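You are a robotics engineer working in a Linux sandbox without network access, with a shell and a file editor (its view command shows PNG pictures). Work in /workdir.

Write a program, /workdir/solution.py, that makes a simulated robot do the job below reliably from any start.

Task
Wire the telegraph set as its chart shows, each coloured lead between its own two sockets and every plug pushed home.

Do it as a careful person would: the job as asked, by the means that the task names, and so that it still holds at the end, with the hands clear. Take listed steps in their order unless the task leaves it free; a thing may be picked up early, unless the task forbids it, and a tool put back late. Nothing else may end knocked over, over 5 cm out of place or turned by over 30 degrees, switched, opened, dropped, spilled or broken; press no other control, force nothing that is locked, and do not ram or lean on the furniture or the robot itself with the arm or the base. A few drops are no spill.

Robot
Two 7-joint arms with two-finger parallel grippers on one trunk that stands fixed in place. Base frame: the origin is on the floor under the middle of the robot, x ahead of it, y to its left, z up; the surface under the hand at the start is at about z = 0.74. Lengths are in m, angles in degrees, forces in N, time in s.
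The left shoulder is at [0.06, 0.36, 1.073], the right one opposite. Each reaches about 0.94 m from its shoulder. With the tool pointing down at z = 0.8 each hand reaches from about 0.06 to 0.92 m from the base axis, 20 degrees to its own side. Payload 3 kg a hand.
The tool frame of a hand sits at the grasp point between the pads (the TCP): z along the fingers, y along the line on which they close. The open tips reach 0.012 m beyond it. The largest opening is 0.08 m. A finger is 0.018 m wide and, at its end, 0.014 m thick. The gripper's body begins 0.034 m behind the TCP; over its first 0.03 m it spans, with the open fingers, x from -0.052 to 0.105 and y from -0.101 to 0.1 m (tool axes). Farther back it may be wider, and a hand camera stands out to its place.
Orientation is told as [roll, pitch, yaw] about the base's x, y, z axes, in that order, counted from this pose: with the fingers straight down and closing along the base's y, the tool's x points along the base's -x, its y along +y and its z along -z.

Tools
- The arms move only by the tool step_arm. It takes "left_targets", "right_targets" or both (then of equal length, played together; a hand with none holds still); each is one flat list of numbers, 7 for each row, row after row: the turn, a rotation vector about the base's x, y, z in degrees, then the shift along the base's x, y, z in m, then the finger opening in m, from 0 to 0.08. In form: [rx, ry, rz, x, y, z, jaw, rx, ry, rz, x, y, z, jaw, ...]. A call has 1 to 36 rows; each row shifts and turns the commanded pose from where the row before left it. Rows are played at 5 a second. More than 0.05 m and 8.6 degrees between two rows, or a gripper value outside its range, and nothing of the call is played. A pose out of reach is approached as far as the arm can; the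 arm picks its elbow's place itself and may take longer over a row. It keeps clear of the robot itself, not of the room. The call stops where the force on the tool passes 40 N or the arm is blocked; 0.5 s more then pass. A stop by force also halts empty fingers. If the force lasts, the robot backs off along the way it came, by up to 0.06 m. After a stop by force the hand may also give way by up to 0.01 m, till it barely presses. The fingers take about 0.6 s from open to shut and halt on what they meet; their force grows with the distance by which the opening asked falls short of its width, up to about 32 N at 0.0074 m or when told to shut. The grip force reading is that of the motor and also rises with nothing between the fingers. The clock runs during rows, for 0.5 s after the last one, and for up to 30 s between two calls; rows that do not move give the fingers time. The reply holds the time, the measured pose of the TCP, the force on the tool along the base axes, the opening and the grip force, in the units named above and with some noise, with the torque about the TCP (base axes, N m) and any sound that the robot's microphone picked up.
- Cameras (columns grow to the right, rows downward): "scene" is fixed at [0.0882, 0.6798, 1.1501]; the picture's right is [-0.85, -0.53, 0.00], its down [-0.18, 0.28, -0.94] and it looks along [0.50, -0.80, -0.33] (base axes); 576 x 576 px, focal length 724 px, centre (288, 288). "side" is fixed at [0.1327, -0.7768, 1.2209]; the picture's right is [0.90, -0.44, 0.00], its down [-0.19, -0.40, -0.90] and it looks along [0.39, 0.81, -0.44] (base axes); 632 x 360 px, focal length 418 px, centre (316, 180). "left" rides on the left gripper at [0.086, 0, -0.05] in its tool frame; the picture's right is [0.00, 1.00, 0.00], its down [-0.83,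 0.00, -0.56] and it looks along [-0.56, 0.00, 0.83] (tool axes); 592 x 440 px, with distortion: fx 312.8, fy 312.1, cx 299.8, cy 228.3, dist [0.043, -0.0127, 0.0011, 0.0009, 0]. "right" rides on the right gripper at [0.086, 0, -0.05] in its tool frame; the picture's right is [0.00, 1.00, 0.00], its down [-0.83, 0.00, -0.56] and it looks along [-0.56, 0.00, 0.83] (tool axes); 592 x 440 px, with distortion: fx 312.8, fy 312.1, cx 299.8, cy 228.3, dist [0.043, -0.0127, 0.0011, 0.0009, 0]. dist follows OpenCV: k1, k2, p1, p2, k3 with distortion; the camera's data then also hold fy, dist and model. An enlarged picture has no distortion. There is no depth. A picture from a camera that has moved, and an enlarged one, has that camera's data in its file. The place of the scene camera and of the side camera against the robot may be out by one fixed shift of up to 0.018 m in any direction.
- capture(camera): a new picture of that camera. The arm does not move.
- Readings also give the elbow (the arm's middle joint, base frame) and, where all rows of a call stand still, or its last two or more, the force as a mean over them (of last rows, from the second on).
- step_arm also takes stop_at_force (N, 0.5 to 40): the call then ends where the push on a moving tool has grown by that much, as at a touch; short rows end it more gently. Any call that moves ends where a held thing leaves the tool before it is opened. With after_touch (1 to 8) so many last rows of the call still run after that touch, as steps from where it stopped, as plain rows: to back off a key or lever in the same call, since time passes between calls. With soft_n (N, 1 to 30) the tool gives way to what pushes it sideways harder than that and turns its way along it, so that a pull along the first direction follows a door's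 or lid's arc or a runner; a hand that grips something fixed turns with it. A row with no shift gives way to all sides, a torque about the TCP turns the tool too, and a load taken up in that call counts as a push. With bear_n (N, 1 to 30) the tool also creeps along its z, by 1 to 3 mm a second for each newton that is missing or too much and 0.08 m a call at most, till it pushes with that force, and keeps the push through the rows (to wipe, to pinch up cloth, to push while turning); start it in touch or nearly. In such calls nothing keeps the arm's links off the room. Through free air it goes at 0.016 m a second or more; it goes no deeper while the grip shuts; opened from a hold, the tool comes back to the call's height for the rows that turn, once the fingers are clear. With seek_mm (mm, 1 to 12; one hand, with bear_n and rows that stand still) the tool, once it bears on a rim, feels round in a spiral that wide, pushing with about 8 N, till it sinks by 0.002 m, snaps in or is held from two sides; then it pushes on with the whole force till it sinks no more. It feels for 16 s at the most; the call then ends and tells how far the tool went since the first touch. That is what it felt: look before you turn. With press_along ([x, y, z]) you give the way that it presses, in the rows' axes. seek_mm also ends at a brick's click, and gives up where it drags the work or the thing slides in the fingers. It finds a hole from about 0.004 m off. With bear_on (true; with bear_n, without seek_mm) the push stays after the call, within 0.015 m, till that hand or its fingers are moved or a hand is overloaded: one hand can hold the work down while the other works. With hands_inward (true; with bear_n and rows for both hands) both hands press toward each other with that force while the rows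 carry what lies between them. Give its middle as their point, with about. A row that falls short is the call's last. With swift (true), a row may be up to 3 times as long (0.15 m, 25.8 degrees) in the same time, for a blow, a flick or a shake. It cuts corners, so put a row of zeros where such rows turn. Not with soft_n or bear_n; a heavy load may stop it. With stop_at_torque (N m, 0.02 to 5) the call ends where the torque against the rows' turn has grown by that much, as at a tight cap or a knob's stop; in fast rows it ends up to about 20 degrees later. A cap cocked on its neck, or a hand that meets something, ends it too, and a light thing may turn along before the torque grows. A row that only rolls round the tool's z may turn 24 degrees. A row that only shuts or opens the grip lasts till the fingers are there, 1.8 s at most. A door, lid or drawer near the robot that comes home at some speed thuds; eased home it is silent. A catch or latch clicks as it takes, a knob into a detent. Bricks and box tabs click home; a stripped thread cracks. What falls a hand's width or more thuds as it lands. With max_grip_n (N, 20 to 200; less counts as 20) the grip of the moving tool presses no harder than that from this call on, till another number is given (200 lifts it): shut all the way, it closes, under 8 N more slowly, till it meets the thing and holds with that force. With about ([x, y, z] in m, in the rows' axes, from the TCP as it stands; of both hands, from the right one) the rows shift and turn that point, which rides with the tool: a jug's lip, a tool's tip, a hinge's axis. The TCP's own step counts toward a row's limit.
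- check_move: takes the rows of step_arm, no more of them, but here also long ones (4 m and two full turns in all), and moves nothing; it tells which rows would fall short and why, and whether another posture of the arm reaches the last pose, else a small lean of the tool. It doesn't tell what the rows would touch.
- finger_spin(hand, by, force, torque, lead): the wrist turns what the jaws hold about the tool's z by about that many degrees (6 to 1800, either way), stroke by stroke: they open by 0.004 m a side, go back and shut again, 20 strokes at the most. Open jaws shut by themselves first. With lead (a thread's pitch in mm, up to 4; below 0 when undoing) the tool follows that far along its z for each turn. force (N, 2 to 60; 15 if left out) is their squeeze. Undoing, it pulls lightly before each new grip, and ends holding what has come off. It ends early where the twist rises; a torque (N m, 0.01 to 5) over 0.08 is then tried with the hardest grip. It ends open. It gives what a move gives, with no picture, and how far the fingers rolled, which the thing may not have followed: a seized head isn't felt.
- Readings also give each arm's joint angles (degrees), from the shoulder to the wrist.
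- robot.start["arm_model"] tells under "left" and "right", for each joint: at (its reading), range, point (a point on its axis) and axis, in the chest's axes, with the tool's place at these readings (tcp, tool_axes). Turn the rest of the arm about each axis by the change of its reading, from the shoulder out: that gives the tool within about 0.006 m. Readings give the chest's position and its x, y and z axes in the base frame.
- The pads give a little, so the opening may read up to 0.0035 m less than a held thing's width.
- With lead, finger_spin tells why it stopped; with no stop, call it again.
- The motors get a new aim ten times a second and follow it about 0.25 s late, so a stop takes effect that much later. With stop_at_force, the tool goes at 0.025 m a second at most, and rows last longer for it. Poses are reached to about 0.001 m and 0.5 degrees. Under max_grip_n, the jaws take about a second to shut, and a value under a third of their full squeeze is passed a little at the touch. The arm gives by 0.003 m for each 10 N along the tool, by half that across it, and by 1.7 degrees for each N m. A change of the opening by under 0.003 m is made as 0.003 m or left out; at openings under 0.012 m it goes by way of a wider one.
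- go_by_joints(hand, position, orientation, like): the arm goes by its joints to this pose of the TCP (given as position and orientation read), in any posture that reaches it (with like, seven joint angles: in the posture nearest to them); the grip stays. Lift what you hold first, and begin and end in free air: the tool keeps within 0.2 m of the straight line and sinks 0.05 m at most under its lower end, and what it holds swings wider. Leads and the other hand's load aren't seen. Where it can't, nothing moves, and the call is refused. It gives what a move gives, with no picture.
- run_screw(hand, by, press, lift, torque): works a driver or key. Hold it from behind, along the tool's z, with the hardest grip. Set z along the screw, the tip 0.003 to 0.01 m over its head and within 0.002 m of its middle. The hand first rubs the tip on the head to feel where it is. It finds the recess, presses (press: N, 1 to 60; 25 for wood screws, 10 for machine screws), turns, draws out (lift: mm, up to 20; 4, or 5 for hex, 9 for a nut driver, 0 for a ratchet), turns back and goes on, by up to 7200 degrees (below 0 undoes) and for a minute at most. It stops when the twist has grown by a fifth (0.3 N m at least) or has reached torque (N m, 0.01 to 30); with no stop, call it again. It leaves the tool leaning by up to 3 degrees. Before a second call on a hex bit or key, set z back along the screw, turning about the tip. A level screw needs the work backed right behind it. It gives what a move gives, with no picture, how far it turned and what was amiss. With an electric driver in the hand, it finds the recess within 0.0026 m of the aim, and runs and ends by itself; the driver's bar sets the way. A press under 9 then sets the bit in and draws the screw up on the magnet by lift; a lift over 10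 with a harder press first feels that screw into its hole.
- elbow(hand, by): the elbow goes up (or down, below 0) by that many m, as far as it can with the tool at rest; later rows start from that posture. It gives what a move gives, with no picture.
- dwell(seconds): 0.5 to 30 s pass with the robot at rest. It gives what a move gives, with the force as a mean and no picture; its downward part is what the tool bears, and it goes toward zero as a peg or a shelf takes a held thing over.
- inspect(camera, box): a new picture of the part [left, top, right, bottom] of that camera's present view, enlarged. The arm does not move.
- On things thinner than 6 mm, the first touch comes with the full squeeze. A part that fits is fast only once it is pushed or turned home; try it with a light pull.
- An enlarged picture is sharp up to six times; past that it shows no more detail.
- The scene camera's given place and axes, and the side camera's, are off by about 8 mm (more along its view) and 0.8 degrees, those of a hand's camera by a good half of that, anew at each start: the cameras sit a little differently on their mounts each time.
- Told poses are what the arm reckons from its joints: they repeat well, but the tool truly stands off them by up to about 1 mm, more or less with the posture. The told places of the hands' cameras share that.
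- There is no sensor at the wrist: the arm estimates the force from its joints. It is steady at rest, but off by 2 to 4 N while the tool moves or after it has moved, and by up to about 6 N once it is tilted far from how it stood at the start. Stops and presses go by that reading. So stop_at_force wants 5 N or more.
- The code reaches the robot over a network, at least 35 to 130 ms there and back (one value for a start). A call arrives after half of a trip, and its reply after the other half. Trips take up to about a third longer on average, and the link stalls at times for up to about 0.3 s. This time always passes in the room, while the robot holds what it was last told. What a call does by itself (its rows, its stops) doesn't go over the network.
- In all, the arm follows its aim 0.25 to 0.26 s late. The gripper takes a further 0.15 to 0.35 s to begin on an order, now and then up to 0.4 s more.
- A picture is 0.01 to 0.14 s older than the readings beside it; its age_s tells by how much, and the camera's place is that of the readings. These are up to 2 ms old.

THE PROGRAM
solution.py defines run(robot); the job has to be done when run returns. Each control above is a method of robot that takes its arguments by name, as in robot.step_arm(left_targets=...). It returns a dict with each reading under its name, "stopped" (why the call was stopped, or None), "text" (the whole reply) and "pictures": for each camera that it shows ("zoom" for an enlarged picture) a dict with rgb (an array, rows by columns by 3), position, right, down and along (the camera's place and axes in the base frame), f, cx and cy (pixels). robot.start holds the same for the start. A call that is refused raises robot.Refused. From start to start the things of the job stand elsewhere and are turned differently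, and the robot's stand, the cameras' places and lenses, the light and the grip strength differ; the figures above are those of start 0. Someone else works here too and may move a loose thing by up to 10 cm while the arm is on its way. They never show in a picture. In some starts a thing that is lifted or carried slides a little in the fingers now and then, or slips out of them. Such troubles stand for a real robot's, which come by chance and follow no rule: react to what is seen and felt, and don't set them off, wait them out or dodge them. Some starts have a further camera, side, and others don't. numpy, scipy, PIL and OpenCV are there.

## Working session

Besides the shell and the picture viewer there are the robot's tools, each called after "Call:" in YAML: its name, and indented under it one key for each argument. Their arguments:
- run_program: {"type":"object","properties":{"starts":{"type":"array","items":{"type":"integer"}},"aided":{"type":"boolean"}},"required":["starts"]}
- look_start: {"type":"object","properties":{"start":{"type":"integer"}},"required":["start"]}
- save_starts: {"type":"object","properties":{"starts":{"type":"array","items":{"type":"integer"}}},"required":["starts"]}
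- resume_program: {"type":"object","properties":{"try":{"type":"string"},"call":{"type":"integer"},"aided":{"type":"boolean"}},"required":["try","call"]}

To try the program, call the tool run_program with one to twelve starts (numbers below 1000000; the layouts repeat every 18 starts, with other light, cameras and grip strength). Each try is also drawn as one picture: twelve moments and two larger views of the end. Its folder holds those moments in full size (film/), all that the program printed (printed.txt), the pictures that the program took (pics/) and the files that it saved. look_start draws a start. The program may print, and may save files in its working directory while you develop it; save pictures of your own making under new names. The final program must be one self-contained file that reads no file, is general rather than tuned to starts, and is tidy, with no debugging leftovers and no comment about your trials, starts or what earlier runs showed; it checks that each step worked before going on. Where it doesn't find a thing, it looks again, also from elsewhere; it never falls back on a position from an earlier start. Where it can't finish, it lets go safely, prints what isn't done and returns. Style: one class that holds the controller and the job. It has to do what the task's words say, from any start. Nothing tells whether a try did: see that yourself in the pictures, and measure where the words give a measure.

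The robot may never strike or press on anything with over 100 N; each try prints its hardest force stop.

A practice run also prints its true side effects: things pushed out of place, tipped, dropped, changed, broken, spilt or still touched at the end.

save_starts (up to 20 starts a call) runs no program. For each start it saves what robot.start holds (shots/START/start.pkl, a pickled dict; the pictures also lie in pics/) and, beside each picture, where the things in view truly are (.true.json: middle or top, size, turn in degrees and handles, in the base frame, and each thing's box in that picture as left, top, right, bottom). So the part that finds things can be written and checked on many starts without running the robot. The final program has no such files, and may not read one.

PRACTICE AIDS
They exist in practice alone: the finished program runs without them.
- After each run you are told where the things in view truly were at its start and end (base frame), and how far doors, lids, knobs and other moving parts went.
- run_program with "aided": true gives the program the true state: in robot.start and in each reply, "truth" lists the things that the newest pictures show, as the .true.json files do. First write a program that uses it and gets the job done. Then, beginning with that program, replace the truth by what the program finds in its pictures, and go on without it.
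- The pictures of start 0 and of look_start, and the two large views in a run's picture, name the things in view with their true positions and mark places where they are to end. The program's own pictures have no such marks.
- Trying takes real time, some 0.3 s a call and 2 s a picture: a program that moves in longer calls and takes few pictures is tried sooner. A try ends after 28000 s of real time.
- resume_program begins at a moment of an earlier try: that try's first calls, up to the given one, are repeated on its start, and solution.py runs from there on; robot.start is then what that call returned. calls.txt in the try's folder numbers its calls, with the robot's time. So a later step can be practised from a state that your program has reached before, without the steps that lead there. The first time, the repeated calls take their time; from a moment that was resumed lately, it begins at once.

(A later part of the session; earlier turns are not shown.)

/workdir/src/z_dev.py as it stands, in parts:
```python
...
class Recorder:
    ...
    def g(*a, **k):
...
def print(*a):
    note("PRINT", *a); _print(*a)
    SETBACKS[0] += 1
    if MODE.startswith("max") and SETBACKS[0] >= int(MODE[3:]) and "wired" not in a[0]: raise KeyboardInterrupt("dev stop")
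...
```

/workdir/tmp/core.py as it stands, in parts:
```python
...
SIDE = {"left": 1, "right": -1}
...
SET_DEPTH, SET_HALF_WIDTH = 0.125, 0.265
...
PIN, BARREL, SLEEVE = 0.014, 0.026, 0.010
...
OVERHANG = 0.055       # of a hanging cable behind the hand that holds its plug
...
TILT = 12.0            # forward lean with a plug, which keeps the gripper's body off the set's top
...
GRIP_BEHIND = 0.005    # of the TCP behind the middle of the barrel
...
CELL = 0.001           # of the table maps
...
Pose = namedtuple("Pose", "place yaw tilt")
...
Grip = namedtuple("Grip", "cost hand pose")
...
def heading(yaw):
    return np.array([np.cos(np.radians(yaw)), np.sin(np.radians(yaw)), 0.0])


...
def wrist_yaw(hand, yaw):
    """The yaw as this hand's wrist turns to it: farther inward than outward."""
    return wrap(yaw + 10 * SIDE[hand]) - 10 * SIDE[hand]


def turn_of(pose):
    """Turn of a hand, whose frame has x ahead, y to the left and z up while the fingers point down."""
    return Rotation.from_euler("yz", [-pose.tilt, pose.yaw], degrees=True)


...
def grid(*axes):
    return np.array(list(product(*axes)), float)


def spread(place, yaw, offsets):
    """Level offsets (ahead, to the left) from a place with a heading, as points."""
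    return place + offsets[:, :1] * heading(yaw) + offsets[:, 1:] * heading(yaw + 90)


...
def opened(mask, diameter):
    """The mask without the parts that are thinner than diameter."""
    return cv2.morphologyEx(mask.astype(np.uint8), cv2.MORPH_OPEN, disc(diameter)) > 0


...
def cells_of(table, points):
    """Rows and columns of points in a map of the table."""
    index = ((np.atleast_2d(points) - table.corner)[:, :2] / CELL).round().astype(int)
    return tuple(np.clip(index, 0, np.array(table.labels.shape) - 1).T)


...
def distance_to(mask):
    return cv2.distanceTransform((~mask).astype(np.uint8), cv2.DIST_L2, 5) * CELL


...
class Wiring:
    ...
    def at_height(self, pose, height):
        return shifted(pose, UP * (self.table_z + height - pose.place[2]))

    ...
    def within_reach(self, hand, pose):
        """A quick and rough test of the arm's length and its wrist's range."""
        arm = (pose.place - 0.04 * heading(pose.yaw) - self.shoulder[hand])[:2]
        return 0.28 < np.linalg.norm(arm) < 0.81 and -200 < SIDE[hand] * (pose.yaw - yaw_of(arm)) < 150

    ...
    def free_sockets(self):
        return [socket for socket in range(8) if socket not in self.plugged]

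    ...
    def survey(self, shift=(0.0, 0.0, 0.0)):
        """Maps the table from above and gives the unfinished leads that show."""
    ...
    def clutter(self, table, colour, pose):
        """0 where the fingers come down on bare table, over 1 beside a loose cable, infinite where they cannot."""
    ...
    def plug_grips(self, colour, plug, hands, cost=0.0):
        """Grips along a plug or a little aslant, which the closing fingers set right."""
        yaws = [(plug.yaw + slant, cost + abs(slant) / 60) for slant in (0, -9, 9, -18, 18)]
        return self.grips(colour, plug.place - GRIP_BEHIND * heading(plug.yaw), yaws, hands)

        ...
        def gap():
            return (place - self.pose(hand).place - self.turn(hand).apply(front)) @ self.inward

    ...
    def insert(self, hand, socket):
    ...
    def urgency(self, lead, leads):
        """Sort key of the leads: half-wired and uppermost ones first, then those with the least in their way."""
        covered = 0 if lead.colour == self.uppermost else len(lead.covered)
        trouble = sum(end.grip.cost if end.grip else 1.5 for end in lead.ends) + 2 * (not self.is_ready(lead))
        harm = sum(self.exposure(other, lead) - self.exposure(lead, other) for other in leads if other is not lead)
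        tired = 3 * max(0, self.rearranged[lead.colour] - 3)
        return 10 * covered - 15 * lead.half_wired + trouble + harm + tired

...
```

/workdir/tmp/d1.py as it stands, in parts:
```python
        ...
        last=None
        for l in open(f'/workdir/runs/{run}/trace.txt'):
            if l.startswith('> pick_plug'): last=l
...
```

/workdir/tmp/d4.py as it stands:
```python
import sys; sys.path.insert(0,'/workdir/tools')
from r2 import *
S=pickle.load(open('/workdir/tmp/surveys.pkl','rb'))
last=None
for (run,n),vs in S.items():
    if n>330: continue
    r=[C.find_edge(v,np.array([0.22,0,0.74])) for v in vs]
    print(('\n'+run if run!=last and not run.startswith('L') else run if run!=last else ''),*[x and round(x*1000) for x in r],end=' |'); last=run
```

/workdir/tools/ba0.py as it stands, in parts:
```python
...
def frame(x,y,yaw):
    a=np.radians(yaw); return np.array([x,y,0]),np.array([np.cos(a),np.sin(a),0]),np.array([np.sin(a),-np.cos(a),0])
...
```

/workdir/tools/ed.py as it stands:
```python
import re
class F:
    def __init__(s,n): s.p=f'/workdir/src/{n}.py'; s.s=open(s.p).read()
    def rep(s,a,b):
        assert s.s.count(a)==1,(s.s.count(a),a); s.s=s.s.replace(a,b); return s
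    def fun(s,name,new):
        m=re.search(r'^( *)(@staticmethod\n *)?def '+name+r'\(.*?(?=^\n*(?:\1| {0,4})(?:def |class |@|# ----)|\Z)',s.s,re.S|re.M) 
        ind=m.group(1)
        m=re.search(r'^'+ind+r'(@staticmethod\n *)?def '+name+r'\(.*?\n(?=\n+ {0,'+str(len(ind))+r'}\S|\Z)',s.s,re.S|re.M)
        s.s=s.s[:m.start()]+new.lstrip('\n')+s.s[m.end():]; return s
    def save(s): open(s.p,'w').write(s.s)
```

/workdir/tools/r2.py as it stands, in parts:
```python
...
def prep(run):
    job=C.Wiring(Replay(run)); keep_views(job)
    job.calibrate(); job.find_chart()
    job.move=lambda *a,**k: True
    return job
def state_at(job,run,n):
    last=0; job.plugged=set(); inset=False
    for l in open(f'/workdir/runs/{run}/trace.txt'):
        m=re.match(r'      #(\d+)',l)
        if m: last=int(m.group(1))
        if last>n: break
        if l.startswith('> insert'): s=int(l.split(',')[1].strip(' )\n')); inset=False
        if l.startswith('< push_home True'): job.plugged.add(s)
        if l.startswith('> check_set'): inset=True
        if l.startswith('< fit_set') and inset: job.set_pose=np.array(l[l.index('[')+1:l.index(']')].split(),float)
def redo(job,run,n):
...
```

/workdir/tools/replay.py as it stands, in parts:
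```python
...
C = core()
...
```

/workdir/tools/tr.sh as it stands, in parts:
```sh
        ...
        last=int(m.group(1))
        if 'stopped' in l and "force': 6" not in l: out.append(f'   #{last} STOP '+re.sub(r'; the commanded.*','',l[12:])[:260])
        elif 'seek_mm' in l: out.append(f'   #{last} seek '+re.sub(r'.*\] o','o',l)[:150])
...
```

```bash
cd /workdir && python3 - <<'E'
import sys; sys.path.insert(0,'/workdir/tools')
from ed import F
a=F('a_head')
i=a.s.index("# What the gripper covers"); j=a.s.index("# Outlines of the set")
a.s=a.s[:i]+'''# What the open fingers cover as seen from above, and the gripper's outline in the hand's frame.
FINGERS = grid(np.arange(-0.010, 0.0111, 0.003), np.arange(-0.028, 0.0281, 0.004))
CAMERA = grid(np.arange(-0.105, -0.02, 0.01), [-0.022, 0.0, 0.022], [0.1])
BODY = np.vstack([grid([-0.03, 0.0, 0.03], np.linspace(-0.101, 0.101, 15), [0.05]),
                  grid([0.052], [-0.017, 0.017], [0.034]), CAMERA])

'''+a.s[j:]
a.rep("SET_DEPTH, SET_HALF_WIDTH = 0.125, 0.265","SET_DEPTH, BOARD_HALF_WIDTH, BOXES_HALF_WIDTH = 0.125, 0.265, 0.252")
a.save()
b=F('b_table')
b.rep('''31, mode="nearest")
    drops = greyness[:-10] - greyness[10:]
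    if drops.max() < 0.06:
        return None
    return corner[0] + CELL * (first + 5 + np.median(np.flatnonzero(drops > 0.8 * drops.max())))
''','''31, mode="mirror")
    steps = np.flatnonzero(greyness[:-10] - greyness[10:] > 0.08)
    return corner[0] + CELL * (first + steps[-1]) if len(steps) else None
''')
b.save()
c=F('c_class')
c.rep('''        table.set_room = distance_to((ahead > 0) & (np.abs(left) < SET_HALF_WIDTH))
        table.room = np.minimum(table.set_room, distance_to(opened(odd, 9) & (table.set_room > 0.02)))
''','''        table.set_room = distance_to((ahead > 0) & (np.abs(left) < BOARD_HALF_WIDTH))
        boxes = (ahead > 0) & (np.abs(left) < BOXES_HALF_WIDTH)
        table.room = distance_to(boxes | opened(odd, 9) & (table.set_room > 0.02))
''')
c.fun('room_at','''
    def room_at(self, pose):
        """The room to spare round a hand that comes down on the table at pose."""
        table, turn = self.table, turn_of(pose)
        body, camera = (cells_of(table, pose.place + turn.apply(part)) for part in (BODY, CAMERA))
        fingers = cells_of(table, spread(pose.place, pose.yaw, FINGERS))
        rooms = table.room[body], table.plug_room[camera], table.plug_room[fingers], table.set_room[fingers]
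        return min(*map(np.min, rooms), pose.place[0] - self.edge) - 0.005
''')
c.fun('grips','''
    def grips(self, colour, place, yaws, hands, tilts):
        """Possible grips at a place; yaws gives each yaw its cost."""
        failures = sum(np.linalg.norm((place - failed)[:2]) < 0.012 for failed in self.failed_grips)
        for hand, (yaw, cost), tilt in product(hands, yaws, tilts):
            pose = Pose(place, wrist_yaw(hand, yaw), tilt)
            if failures < 2 and self.within_reach(hand, pose) and self.room_at(pose) > 0:
                cost += self.clutter(self.table, colour, pose) + failures
                if np.isfinite(cost):
                    yield Grip(cost + (TILT - tilt) / 100 - 0.2 * SIDE[hand] * place[1], hand, pose)
''')
c.rep('''    def plug_grips(self, colour, plug, hands, cost=0.0):''','''    def plug_grips(self, colour, plug, hands, tilts=(TILT,), cost=0.0):''')
c.rep("heading(plug.yaw), yaws, hands)","heading(plug.yaw), yaws, hands, tilts)")
c.rep("self.grips(colour, path[index], yaws, SIDE)","self.grips(colour, path[index], yaws, SIDE, (TILT, 0.0))")
c.rep("self.plug_grips(colour, end.plug, SIDE, cost)","self.plug_grips(colour, end.plug, SIDE, (TILT, 0.0), cost)")
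c.rep('''        pose = Pose(plug.place - GRIP_BEHIND * heading(plug.yaw), planned.yaw - slant + np.clip(slant, -18, 18), TILT)
''','''        pose = planned._replace(place=plug.place - GRIP_BEHIND * heading(plug.yaw),
                                yaw=planned.yaw - slant + np.clip(slant, -18, 18))
''')
c.rep('''            return self.at_height(Pose(foot + max(distance, OVERHANG) * heading(yaw), yaw, TILT), max(height, 0.04))
''','''            place = foot + max(distance, OVERHANG) * heading(yaw)
            return self.at_height(Pose(place, yaw, start.tilt), max(height, 0.04))
''')
c.rep("(30 if gap() < PIN / 2 else 16)","(30 if gap() < 0.009 else 16)")
c.rep('''    def next_lead(self):
        """Surveys the table, from other places if a plug does not show, and takes one step on the best lead."""
        for shift in ((0, 0, 0), (0.08, 0, 0.04), (-0.06, 0, 0.08)):
            leads = self.survey(shift)
            if sum(end.plug is not None for lead in leads for end in lead.ends) == len(self.free_sockets()):
                break
        if not leads:
            raise RuntimeError("the remaining leads are not to be seen")
        leads = sorted(leads, key=lambda lead: self.urgency(lead, leads))
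''','''    def find_leads(self):
        """Surveys the table, from other places too if a plug does not show; gives the leads in their order."""
        surveys = []
        for shift in ((0, 0, 0), (0.08, 0, 0.04), (-0.06, 0, 0.08)):
            leads = self.survey(shift)
            missing = len(self.free_sockets()) - sum(end.plug is not None for lead in leads for end in lead.ends)
            surveys.append((missing, self.table, leads))
            if not missing:
                break
        _, self.table, leads = min(surveys, key=lambda survey: survey[0])
        if not leads:
            raise RuntimeError("the remaining leads are not to be seen")
        return sorted(leads, key=lambda lead: self.urgency(lead, leads))

    def next_lead(self):
        """Takes one step on one lead.  While no plug is in the way, leads that lie too near the set come first."""
        leads = self.find_leads()
''')
c.save()
E
python3 tmp/d4.py | head -3; python3 - <<'E'
import sys; sys.path.insert(0,'/workdir/tools')
from r2 import *
for s in (3,5,6,10):
    job=prep(f'019_start{s}'); print(job.edge)
leads,rgb,lab=redo(job,'019_start10',40)
e=leads[0].ends[0]
print([(round(g.cost,2),g.hand,round(g.pose.yaw),g.pose.tilt,round(float(job.room_at(g.pose)),4)) for g in job.plug_grips(0,e.plug,C.SIDE,(12.0,0.0))], e.under_set, leads[0].ends[1].under_set)
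E
python3 tools/build.py full
```

```text
L0 None None |L1 None None |L2 378 376 |L3 None None |L4 373 377 |L5 376 371 |L6 None None |L7 375 369 |L8 423 424 |L9 367 375 |L10 430 418 |L11 None None |L12 None None |L13 None None |L14 None None |L15 None None |L16 423 422 |L17 None None |
014_start1 321 322 | 321 322 | 321 321 | None None | 320 321 | 321 322 | 321 321 | 321 322 | 321 321 | 321 322 | 321 320 | 321 321 | 321 321 |
014_start3 320 322 | 320 322 | 320 322 | 320 322 | 320 322 | 320 322 | 320 322 | 320 322 | 320 322 | 320 322 | 320 322 |
0.3205206671625611
0.36868742349230793
0.3208524472995075
0.419385795327392
[(np.float64(0.06), 'left', 78, 0.0, 0.006), (np.float64(0.09), 'left', 69, 12.0, 0.0), (np.float64(0.21), 'left', 69, 0.0, 0.006), (np.float64(0.21), 'left', 87, 0.0, 0.007), (np.float64(0.24), 'left', 60, 12.0, 0.006), (np.float64(0.36), 'left', 60, 0.0, 0.006), (np.float64(0.36), 'left', 96, 0.0, 0.002)] [25 26 27 28 29 30 31 32 33 34 35 36 37 38 39 40 41 42 43 44 45 46 47 48 49 50 51 52 53 54 55 56 57 58 59 60 61 62 63 64 65 66 67 68 69 70] [28 29 30 31 32 33 34 35 36 37 38 39 40 41 42 43 44 45 46 47 48 49 50 51 52 53 54 55 56 57 58 59 60 61 62 63 64 65 66 67 68 69 70 71 72 73]
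```

Call:
run_program:
  starts: [3,5,6,10]
  aided: true

```text
start 3: the program ran to its end; ended at 879 s after 545 calls; force stops 0; side effects: none; picture: runs/020_start3/film.png
truly, at the start (base frame, m): red lead middle [0.503, 0.03, 0.743]; red plug middle [0.504, 0.268, 0.747], turned 0.0 degrees; red plug middle [0.502, -0.208, 0.747], turned 180.0 degrees; yellow lead middle [0.392, -0.12, 0.743]; yellow plug middle [0.409, 0.117, 0.747], turned -4.0 degrees; yellow plug middle [0.382, -0.358, 0.747], turned 177.0 degrees; blue lead middle [0.443, -0.024, 0.743]; blue plug middle [0.425, 0.213, 0.747], turned 2.0 degrees; blue plug middle [0.459, -0.262, 0.747], turned -175.0 degrees; green lead middle [0.423, 0.066, 0.744]; green plug middle [0.462, 0.3, 0.747], turned -8.0 degrees; green plug middle [0.351, -0.156, 0.747], turned 147.0 degrees; telegraph set middle [0.639, 0.004, 0.813], turned -96.0 degrees; new wheel middle [0.53, -0.485, 0.772], turned -90.0 degrees; wiring chart middle [0.843, -0.028, 0.873], turned -89.0 degrees; lens tube middle [0.605, 0.465, 0.8], turned -90.0 degrees
truly, at the end (base frame, m): red lead middle [0.463, 0.174, 0.753]; red plug middle [0.58, 0.105, 0.774], turned -96.0 degrees; red plug middle [0.588, 0.177, 0.774], turned -97.0 degrees; yellow lead middle [0.442, -0.045, 0.758]; yellow plug middle [0.549, -0.153, 0.774], turned -96.0 degrees; yellow plug middle [0.573, 0.048, 0.774], turned -97.0 degrees; blue lead middle [0.429, -0.161, 0.763]; blue plug middle [0.558, -0.081, 0.774], turned 83.0 degrees; blue plug middle [0.542, -0.21, 0.774], turned 83.0 degrees; green lead middle [0.47, 0.123, 0.759]; green plug middle [0.565, -0.024, 0.774], turned 82.0 degrees; green plug middle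 [0.595, 0.234, 0.774], turned 85.0 degrees; swivel mirror middle [0.494, 0.465, 0.784], turned -75.0 degrees; knurled nut middle [0.405, 0.42, 0.747], turned -90.0 degrees; brass column middle [0.4, 0.505, 0.757], turned -90.0 degrees; new wheel middle [0.53, -0.485, 0.772], turned -90.0 degrees
setback: the red lead is caught
setback: the plug sits badly in the fingers
all four leads are wired as the chart shows, and every plug is home
steps: rake rake rake wire relay relay wire put_plug_down wire relay wire relay wire push_again

start 5: the program ran to its end; ended at 733 s after 475 calls; force stops 0; side effects: none; picture: runs/020_start5/film.png
truly, at the start (base frame, m): red lead middle [0.569, -0.012, 0.743]; red plug middle [0.568, 0.226, 0.747], turned 0.0 degrees; red plug middle [0.569, -0.25, 0.747], turned -180.0 degrees; yellow lead middle [0.475, -0.094, 0.743]; yellow plug middle [0.483, 0.141, 0.747], turned -8.0 degrees; yellow plug middle [0.469, -0.331, 0.747], turned 178.0 degrees; blue lead middle [0.469, -0.016, 0.744]; blue plug middle [0.515, 0.217, 0.747], turned -10.0 degrees; blue plug middle [0.441, -0.25, 0.747], turned 175.0 degrees; green lead middle [0.527, 0.128, 0.743]; green plug middle [0.552, 0.365, 0.747], turned -6.0 degrees; green plug middle [0.5, -0.108, 0.747], turned 174.0 degrees; new wheel middle [0.58, -0.435, 0.772], turned -90.0 degrees; knurled nut middle [0.455, 0.47, 0.747], turned -90.0 degrees; wheel stand middle [0.62, -0.435, 0.756], turned -90.0 degrees; swivel mirror middle [0.544, 0.515, 0.784], turned -75.0 degrees
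truly, at the end (base frame, m): red lead middle [0.546, 0.185, 0.754]; red plug middle [0.668, 0.191, 0.774], turned -95.0 degrees; red plug middle [0.663, 0.119, 0.774], turned -94.0 degrees; yellow lead middle [0.534, -0.031, 0.755]; yellow plug middle [0.643, -0.14, 0.774], turned -94.0 degrees; yellow plug middle [0.658, 0.061, 0.774], turned 86.0 degrees; blue lead middle [0.52, -0.119, 0.757]; blue plug middle [0.649, -0.068, 0.774], turned -94.0 degrees; blue plug middle [0.638, -0.198, 0.774], turned -93.0 degrees; green lead middle [0.553, 0.133, 0.755]; green plug middle [0.672, 0.249, 0.774], turned -94.0 degrees; green plug middle [0.653, -0.01, 0.774], turned -94.0 degrees; knurled nut middle [0.455, 0.47, 0.747], turned -90.0 degrees; new wheel middle [0.58, -0.435, 0.772], turned -90.0 degrees; brass column middle [0.45, 0.555, 0.757], turned -90.0 degrees; thumb nut middle [0.605, -0.564, 0.82], turned -90.0 degrees
setback: the plug sits badly in the fingers
all four leads are wired as the chart shows, and every plug is home
steps: rake wire wire relay wire put_plug_down wire relay wire

start 6: the program ran to its end; ended at 1294 s after 682 calls; force stops 0; side effects: none; picture: runs/020_start6/film.png
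truly, at the start (base frame, m): red lead middle [0.531, 0.044, 0.743]; red plug middle [0.53, 0.282, 0.747], turned 0.0 degrees; red plug middle [0.532, -0.194, 0.747], turned -180.0 degrees; yellow lead middle [0.378, 0.036, 0.743]; yellow plug middle [0.406, 0.263, 0.747], turned -26.0 degrees; yellow plug middle [0.369, -0.2, 0.747], turned 166.0 degrees; blue lead middle [0.462, 0.058, 0.743]; blue plug middle [0.45, 0.295, 0.747], turned 3.0 degrees; blue plug middle [0.471, -0.18, 0.747], turned -177.0 degrees; green lead middle [0.416, 0.13, 0.744]; green plug middle [0.448, 0.365, 0.747], turned -10.0 degrees; green plug middle [0.351, -0.095, 0.747], turned 156.0 degrees; lens tube middle [0.605, 0.565, 0.8], turned -90.0 degrees; swivel mirror middle [0.494, 0.565, 0.784], turned -75.0 degrees; black eyepiece middle [0.55, 0.565, 0.77], turned -90.0 degrees; new wheel middle [0.53, -0.385, 0.772], turned -90.0 degrees
truly, at the end (base frame, m): red lead middle [0.473, 0.248, 0.757]; red plug middle [0.598, 0.268, 0.774], turned -94.0 degrees; red plug middle [0.595, 0.196, 0.774], turned -91.0 degrees; yellow lead middle [0.472, 0.05, 0.754]; yellow plug middle [0.592, 0.138, 0.774], turned -93.0 degrees; yellow plug middle [0.583, -0.064, 0.774], turned -93.0 degrees; blue lead middle [0.469, -0.087, 0.754]; blue plug middle [0.587, 0.008, 0.774], turned -92.0 degrees; blue plug middle [0.581, -0.122, 0.774], turned -92.0 degrees; green lead middle [0.485, 0.206, 0.754]; green plug middle [0.601, 0.326, 0.774], turned -93.0 degrees; green plug middle [0.589, 0.066, 0.774], turned -93.0 degrees; telegraph set middle [0.665, 0.099, 0.813], turned -93.0 degrees; clock bridge middle [0.555, -0.595, 0.817], turned -90.0 degrees; thumb nut middle [0.555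, -0.676, 0.82], turned -90.0 degrees; thumb nut middle [0.555, -0.514, 0.82], turned -90.0 degrees
steps: rake rake wire wire relay pick_cable relay relay wire relay pick_cable relay relay relay relay relay relay relay pick_cable wire

start 10: the program ran to its end; ended at 858 s after 578 calls; force stops 0; side effects: none; picture: runs/020_start10/film.png
truly, at the start (base frame, m): red lead middle [0.713, 0.076, 0.743]; red plug middle [0.759, 0.31, 0.747], turned -11.0 degrees; red plug middle [0.666, -0.157, 0.747], turned 170.0 degrees; yellow lead middle [0.515, -0.031, 0.743]; yellow plug middle [0.505, 0.207, 0.747], turned 3.0 degrees; yellow plug middle [0.527, -0.268, 0.747], turned -177.0 degrees; blue lead middle [0.586, -0.123, 0.743]; blue plug middle [0.582, 0.115, 0.747], turned 0.0 degrees; blue plug middle [0.586, -0.361, 0.747], turned -180.0 degrees; green lead middle [0.491, -0.123, 0.743]; green plug middle [0.474, 0.115, 0.747], turned 4.0 degrees; green plug middle [0.506, -0.36, 0.747], turned -176.0 degrees; knurled nut middle [0.505, 0.37, 0.747], turned -90.0 degrees; telegraph set middle [0.761, -0.076, 0.815], turned -90.0 degrees; swivel mirror middle [0.594, 0.415, 0.784], turned -75.0 degrees; new wheel middle [0.63, -0.535, 0.772], turned -90.0 degrees
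truly, at the end (base frame, m): red lead middle [0.704, 0.097, 0.743]; red plug middle [0.767, 0.32, 0.75], turned -29.0 degrees; red plug middle [0.645, -0.128, 0.749], turned 138.0 degrees; yellow lead middle [0.541, -0.165, 0.755]; yellow plug middle [0.643, -0.045, 0.776], turned -83.0 degrees; yellow plug middle [0.669, -0.245, 0.775], turned -83.0 degrees; blue lead middle [0.545, -0.264, 0.756]; blue plug middle [0.675, -0.303, 0.775], turned -83.0 degrees; blue plug middle [0.653, -0.174, 0.777], turned -83.0 degrees; green lead middle [0.522, 0.001, 0.752]; green plug middle [0.644, -0.118, 0.775], turned -82.0 degrees; green plug middle [0.615, 0.14, 0.777], turned -81.0 degrees; brass column middle [0.5, 0.455, 0.757], turned -90.0 degrees; knurled nut middle [0.505, 0.37, 0.747], turned -90.0 degrees; swivel mirror middle [0.594, 0.415, 0.784], turned -75.0 degrees; black eyepiece middle [0.65, 0.415, 0.77], turned -90.0 degrees
setback: the red lead is caught
setback: the red lead cannot be gripped anywhere
setback: the red lead cannot be gripped anywhere
setback: the red lead cannot be gripped anywhere
setback: the red lead cannot be gripped anywhere
setback: the red lead cannot be gripped anywhere
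setback: the red lead cannot be gripped anywhere
setback: the red lead cannot be gripped anywhere
setback: the red lead cannot be gripped anywhere
setback: the red lead cannot be gripped anywhere
setback: the red lead cannot be gripped anywhere
setback: the red lead cannot be gripped anywhere
steps: relay peel rake relay wire wire relay wire relay rake rake relay rake rake relay rake rake relay rake rake relay rake rake relay rake rake relay rake rake relay rake rake relay rake rake relay rake rake relay rake rake
```

```bash
cd /workdir && sed -n '/> relay/,/setback/p' runs/020_start10/trace.txt | head -32 | sed 's/; the commanded.*//' | cut -c1-250
```

```text
> relay (<red cov TRAPPED [[0.76  0.308] 78 m0.95 L490 l 0.09] [[ 0.665 -0.153] -101 m0.97 L490 NOGRIP]>)
> pick_plug (0, (0.8926, left, ([0.7588 0.3039 0.7463], 78.07, 0)))
      #49 t45.9  l [0.7588, 0.3032, 0.9199] [0.3, -0.2, 78.2] F[-0.7, -1.9, -2.9] o0.0255 
      #50 inspect {'camera': 'left', 'box': [204, 87, 395, 230]}
      #51 t47.6  l [0.7582, 0.3058, 0.7988] [-0.2, 0.2, 78.0] F[-0.5, -0.9, -1.0] o0.0255 
      #52 t50.4 {'stop_at_force': 8} l [0.7573, 0.3046, 0.7605] [0.2, -0.2, 78.0] F[1.5, 0.6, -1.5] o0.0255 
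      #53 t53.4 {'stop_at_force': 6} l [0.7572, 0.3047, 0.7519] [-0.1, 0.1, 78.0] F[-0.2, -1.1, 0.0] o0.0256 stopped in row 12 (left hand): the force on the tool changed by as much as was asked
      #54 t54.2  l [0.7571, 0.3049, 0.7532] [-0.2, 0.1, 78.0] F[0.3, -1.0, -0.9] o0.0255 
< touch_down True 0.0s
      #55 t55.6  l [0.7581, 0.3054, 0.7531] [-0.2, 0.1, 78.0] F[0.9, -0.6, -1.8] o0.0129 
> peel (left, [0.7323 0.187  0.7463])
      #56 t72.9 {'stop_at_force': 24} l [0.4309, 0.1461, 0.8269] [0.0, -0.1, 78.7] F[9.0, -0.2, -7.4] o0.0129 
      #57 t74.3 {'stop_at_force': 15} l [0.4481, 0.1452, 0.8297] [0.3, 0.2, 78.1] F[-2.3, 1.1, -0.7] o0.0127 
> lay_out (left, 0.4756)
      #58 t76.7  r [0.3603, -0.6001, 1.0194] [0.2, 0.2, 0.0] F[-1.0, -0.4, 0.4] o0.0259 
      check: left hand would fall short: row 12 (row 12: the arm is stretched; short by 0.035 m and 0.0 degrees; no clear posture reaches the l
      check: left hand would fall short: row 12 (row 12: the arm is stretched; short by 0.067 m and 0.0 degrees; no clear posture reaches the l
< course ([0.5767 0.3188 1.2593], 78.1, -0.2) ([ 0.5653 -0.2011  0.7793], -90, -0.2) cost [1.1, 1.15, 1.24] 356
      #62 t78.7 {'stop_at_force': 11} l [0.4494, 0.1451, 0.8426] [0.1, -0.3, 78.6] F[0.9, 0.4, -4.4] o0.0129 stopped in row 1 (left hand): the force on the tool changed by as much as was asked
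      #63 t82.5  l [0.7569, 0.3049, 0.802] [0.0, 0.1, 77.5] F[-2.1, 1.4, -0.4] o0.0129 
      #64 t83.3  l [0.7567, 0.3054, 0.7985] [0.1, 0.1, 78.0] F[-2.4, -0.3, -0.7] o0.0129 
      #65 t86.0 {'stop_at_force': 8} l [0.7576, 0.305, 0.759] [0.1, 0.1, 78.0] F[0.6, 0.7, 1.0] o0.0129 
      #66 t88.2 {'stop_at_force': 6} l [0.758, 0.3048, 0.7557] [-0.2, 0.0, 78.3] F[0.6, -0.3, 0.8] o0.0129 stopped in row 8 (left hand): the force on the tool changed by as much as was asked
      #67 t89.0  l [0.7577, 0.3056, 0.757] [-0.2, 0.0, 78.3] F[1.3, -1.2, 0.4] o0.0129 
< touch_down True 0.0s
      #68 t90.2  l [0.7577, 0.3056, 0.7569] [-0.2, 0.0, 78.3] F[1.3, -1.4, 0.0] o0.0259 
      #69 t91.8  l [0.7578, 0.3053, 0.9186] [0.1, 0.0, 78.0] F[-1.3, -0.6, -3.0] o0.0259 
! lay_out RuntimeError('the red lead is caught')
! relay RuntimeError('the red lead is caught')
PRINT setback: the red lead is caught
> relay (<green cov  [[0.473 0.112] 94 m0.97 L480 NOGRIP] [[ 0.503 -0.358] -87 m0.96 L480 r -0.07]>)
> pick_plug (2, (-0.07042, right, ([ 0.5043 -0.3521  0.7463], -87.05, 12)))
```

View /workdir/runs/020_start10/film.png

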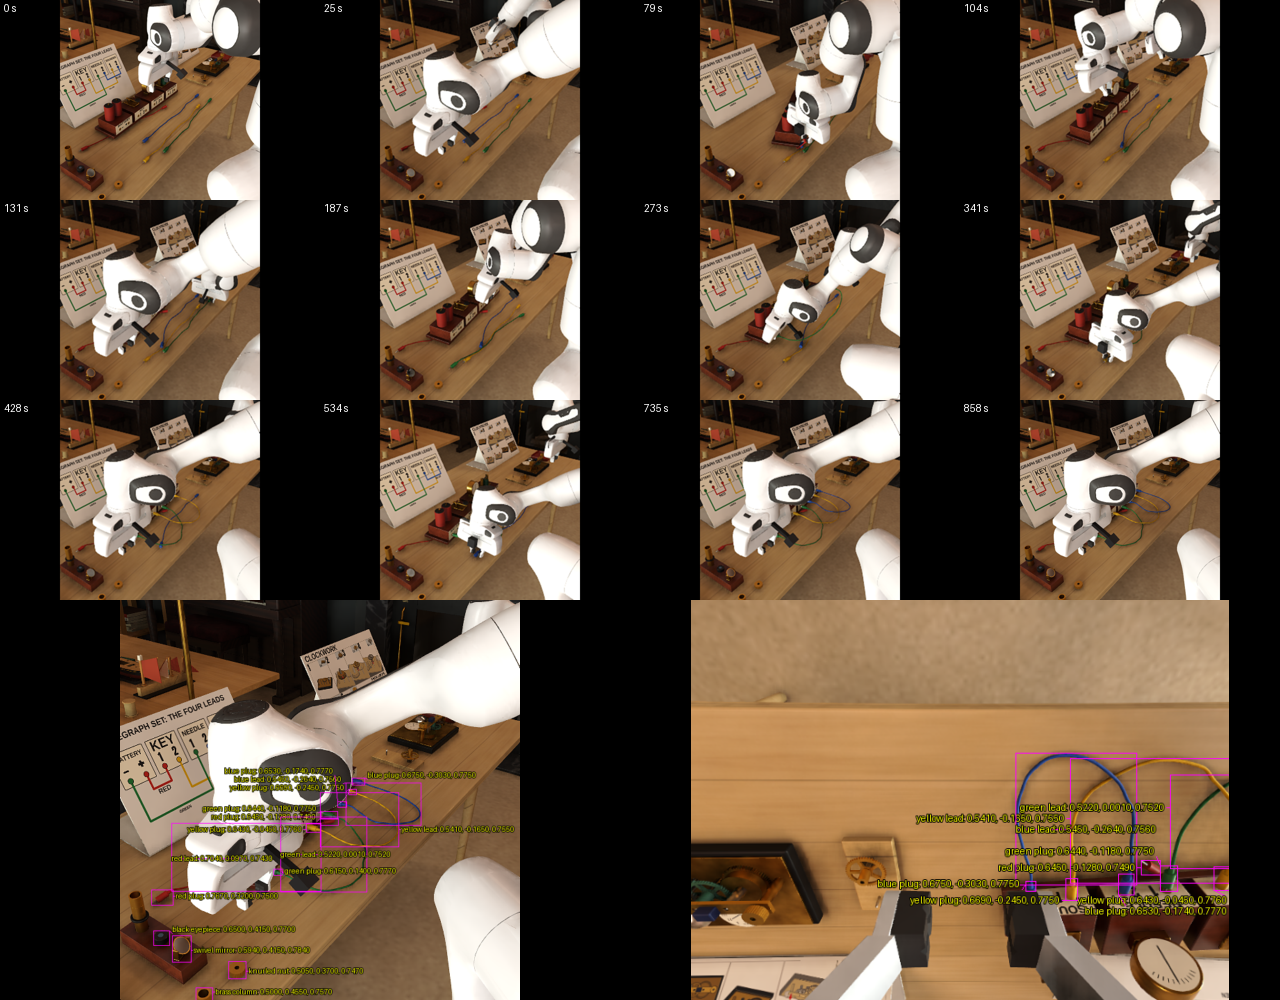

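```bash
cd /workdir && cat > tools/tr.sh <<'E'
#!/bin/bash
# compact trace: tr.sh RUN [from [to]]
cd /workdir; python3 - "$@" <<'PY'
import sys,re
run=sys.argv[1]; last=0; out=[]; lo=int(sys.argv[2]) if len(sys.argv)>2 else 0; hi=int(sys.argv[3]) if len(sys.argv)>3 else 1e9
for l in open(f'runs/{run}/trace.txt'):
    l=l.rstrip()
    m=re.match(r'      #(\d+)',l)
    if m: last=int(m.group(1))
    if not lo<=last<=hi: continue
    if m:
        if 'seek_mm' in l: out.append(f'   #{last} SEEK '+re.sub(r'.*went since','went',l)[:80])
        elif 'stopped' in l and "force': 6" not in l: out.append(f'   #{last} STOP '+re.sub(r' +',' ',re.sub(r'stopped in.*: the|; the commanded.*|stop_at_force|force on the tool changed.*','',l[12:]))[:200])
        continue
    if l.startswith(('      check','edge','> check_set','< touch_down','> calibrate','< rake','mount','< search','< read','! ','< fit_set','== step','< aim_at','< push_home True','> lift_by','> pick_plug','> lay_out')): continue
    l=re.sub(r'np.int64','',l); l=re.sub(r' +',' ',l); l=l.replace('[ ','[').replace(' ]',']').replace('cov ','')
    if l.startswith('< survey'): l=re.sub(r' m0\.9\d| L4[789]\d| \d\.\ds$','',l)
    if l.startswith('> ') and '<' in l: l=l[:l.index('[')]
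    if l.startswith('> rake'): l=l[:30]
    if l.startswith('< fit_held'):
        if float(l.split(',')[-1].split(')')[0])>1.0: continue
    out.append(f'#{last} '+l[:400])
print('\n'.join(out))
PY
E
tools/tr.sh 020_start3 90; tools/tr.sh 020_start5 200 330
```

```text
#102 < survey (<red [[0.47 0.27] 92 l 1.05] [[0.434 -0.195] -97 r 1.02]>, <yellow cov[(2)] [[0.408 0.114] 87 l 1.07] [[0.382 -0.36] -94 r -0.07]>, <green cov[(3)] [[0.458 0.298] 82 l 1.25] [[0.353 -0.154] -123 r 0.27]>, <blue [[0.404 0.208] 102 l -0.04] [[0.42 -0.26] -91 r -0.05]>)
#102 > wire (<blue 
#126 > insert (right, 7)
#144 > insert (left, 5)
#171 < survey (<red [[0.47 0.27] 92 l 1.05] [[0.434 -0.194] -98 r -0.04 loop]>, <yellow cov[(2)] [[0.406 0.114] 87 l 1.04] [[0.382 -0.36] -94 r -0.07]>, <green [[0.46 0.298] 82 l 0.24] [[0.354 -0.154] -124 m0.80 NOGRIP loop]>)
#171 > relay (<red 
#185 < course ([0.4354 -0.335 1.2589], -90, 11.8) ([0.3867 0.1836 0.7789], 96, 11.8) cost [0.69, 0.69, 0.69] 519
   #187 STOP 228.3 {'': 11} r [0.4329, -0.2059, 0.9217] [0.1, -12.1, -96.8] F[3.4, 1.6, -4.8] o0.0125 
#194 PRINT setback: the red lead is caught
#202 < survey (<red [[0.465 0.242] 109 l 1.04] [[0.429 -0.2] -112 r 0.96 loop]>, <yellow cov[(2)] [[0.407 0.114] 87 l 1.04] [[0.383 -0.36] -94 r -0.07]>, <green [[0.459 0.298] 81 l -0.06] [[0.351 -0.156] -122 NOGRIP loop]>)
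#202 > relay (<red 
#216 < course ([0.3904 0.215 1.2589], 90, 11.8) ([0.4391 -0.3027 0.7789], -84, 11.8) cost [0.7, 0.74, 0.75] 520
#235 < survey (<red [[0.402 0.156] 84 l -0.03] [[0.44 -0.309] -83 r -0.06]>, <yellow cov[(0)] [[0.408 0.114] 82 l 1.14] [[0.384 -0.359] -94 r -0.07]>, <green cov[(0), (1)] [[0.448 0.302] 94 l -0.06] [[0.352 -0.153] -120 NOGRIP]>)
#235 > wire (<red 
#256 > insert (left, 1)
#276 > insert (right, 2)
#280 PRINT setback: the plug sits badly in the fingers
#281 > put_plug_down (right)
#282 < course ([0.3722 0.3522 0.7989], 130, 12) ([0.3722 0.3522 0.7989], 130, 12) cost [2.38, 4.5, 4.68] 144
#298 < survey (<red [[0.384 0.344] 144 m0.88 L295 l 0.08]>, <yellow cov[(2)] [[0.408 0.114] 83 l 1.05] [[0.384 -0.359] -94 r -0.07]>, <green [[0.448 0.302] 94 NOGRIP] [[0.352 -0.154] -120 NOGRIP]>)
#298 > wire (<red 
#311 > insert (left, 2)
#337 < survey (<yellow cov[(2)] [[0.408 0.114] 82 l 1.04] [[0.382 -0.359] -94 r -0.07]>, <green [[0.448 0.302] 94 l -0.06] [[0.352 -0.154] -120 NOGRIP]>)
#337 > relay (<green 
#349 < course ([0.4654 0.155 1.2589], 90, 11.9) ([0.4654 -0.3656 0.7789], -90, 11.9) cost [0.75, 0.82, 0.83] 501
#368 < survey (<yellow [[0.41 0.114] 83 l -0.02] [[0.383 -0.359] -94 r -0.07]>, <green [[0.478 0.094] 75 l -0.02] [[0.45 -0.368] -76 r -0.07]>)
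#368 > wire (<green 
#388 > insert (left, 0)
#411 > insert (right, 4)
#438 < survey (<yellow [[0.415 0.118] 88 m0.75 NOGRIP loop] [[0.383 -0.359] -93 r -0.07]>)
#438 > relay (<yellow 
#448 < course ([0.4204 -0.23 1.2589], -90, 12.1) ([0.4204 0.2896 0.7789], 90, 12.1) cost [0.31, 0.31, 0.32] 538
#467 < survey (<yellow [[0.413 0.294] 79 l -0.06] [[0.421 -0.172] -83 r -0.03 loop]>)
#467 > wire (<yellow 
#485 > insert (right, 6)
#503 > insert (left, 3)
#523 > check_plugs ()
#526 < plug_gaps {0:0.003729 1:-6.898e-05 2:5.993e-05 3:0.0004743 4:-0.0009832 5:-0.0009678 6:-0.0007439 7:-0.0009127} 0.3s
#526 < check_plugs {0:0.003033} 0.3s
#526 > push_again (0, 0.003033)
#540 > check_plugs ()
#543 < plug_gaps {0:-0.0007223 1:-0.0006551 2:-0.0001094 3:0.0003206 4:-0.0007135 5:-0.0004573 6:0.0001875 7:0.0001995} 0.2s
#543 < check_plugs {} 0.2s
#545 PRINT all four leads are wired as the chart shows, and every plug is home
#201 < survey (<yellow cov[(3)] [[0.481 0.138] 88 m0.77 NOGRIP loop] [[0.465 -0.33] -94 r -0.07]>, <blue cov[(1)] [[0.509 0.178] noplug L465 NOGRIP loop] [[0.439 -0.246] -95 L465 r 1.04]>)
#207 < survey (<yellow cov[(3)] [[0.483 0.138] 88 m0.75 NOGRIP loop] [[0.465 -0.332] -95 r -0.07]>, <blue [[0.447 -0.179] noplug L75 NOGRIP] [[0.439 -0.248] -95 L75 r 1.04]>)
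#207 > relay (<yellow cov
#218 < course ([0.5137 -0.245 1.2582], -90, 11.8) ([0.5137 0.2743 0.7782], 90, 11.8) cost [0.19, 0.19, 0.2] 799
#237 < survey (<yellow [[0.515 0.28] 91 l -0.06] [[0.511 -0.189] -90 r -0.04]>, <blue cov[(1)] [[0.513 0.22] noplug NOGRIP loop] [[0.441 -0.248] -100 r -0.05]>)
#244 < survey (<yellow [[0.515 0.28] 87 l -0.06] [[0.511 -0.185] -90 r -0.04]>, <blue cov[(1)] [[0.519 0.228] noplug NOGRIP] [[0.441 -0.246] -100 r -0.05]>)
#251 < survey (<yellow [[0.519 0.214] noplug L415 NOGRIP loop] [[0.511 -0.188] -90 L415 r -0.04]>, <blue [[0.461 -0.156] noplug L100 NOGRIP] [[0.441 -0.248] -99 L100 r -0.05]>)
#251 > wire (<yellow 
#269 > insert (right, 6)
#288 > insert (left, 3)
#294 PRINT setback: the plug sits badly in the fingers
#295 > put_plug_down (left)
#296 < course ([0.4981 -0.3404 0.7982], -110, 12) ([0.4981 -0.3404 0.7982], -110, 12) cost [0.8, 0.82, 0.85] 144
#312 < survey (<yellow [[0.472 -0.343] -50 L445 r -0.07]>, <blue [[0.494 0.08] noplug L345 NOGRIP] [[0.44 -0.248] -99 L345 NOGRIP]>)
#317 < survey (<yellow [[0.472 -0.342] -49 L450 r -0.07]>, <blue [[0.48 0.008] noplug L270 NOGRIP] [[0.44 -0.246] -100 L270 NOGRIP]>)
#322 < survey (<yellow [[0.474 -0.346] -51 L445 r -0.07]>, <blue [[0.458 -0.082] noplug L215 NOGRIP] [[0.44 -0.248] -98 L215 NOGRIP]>)
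#322 > wire (<yellow 
```

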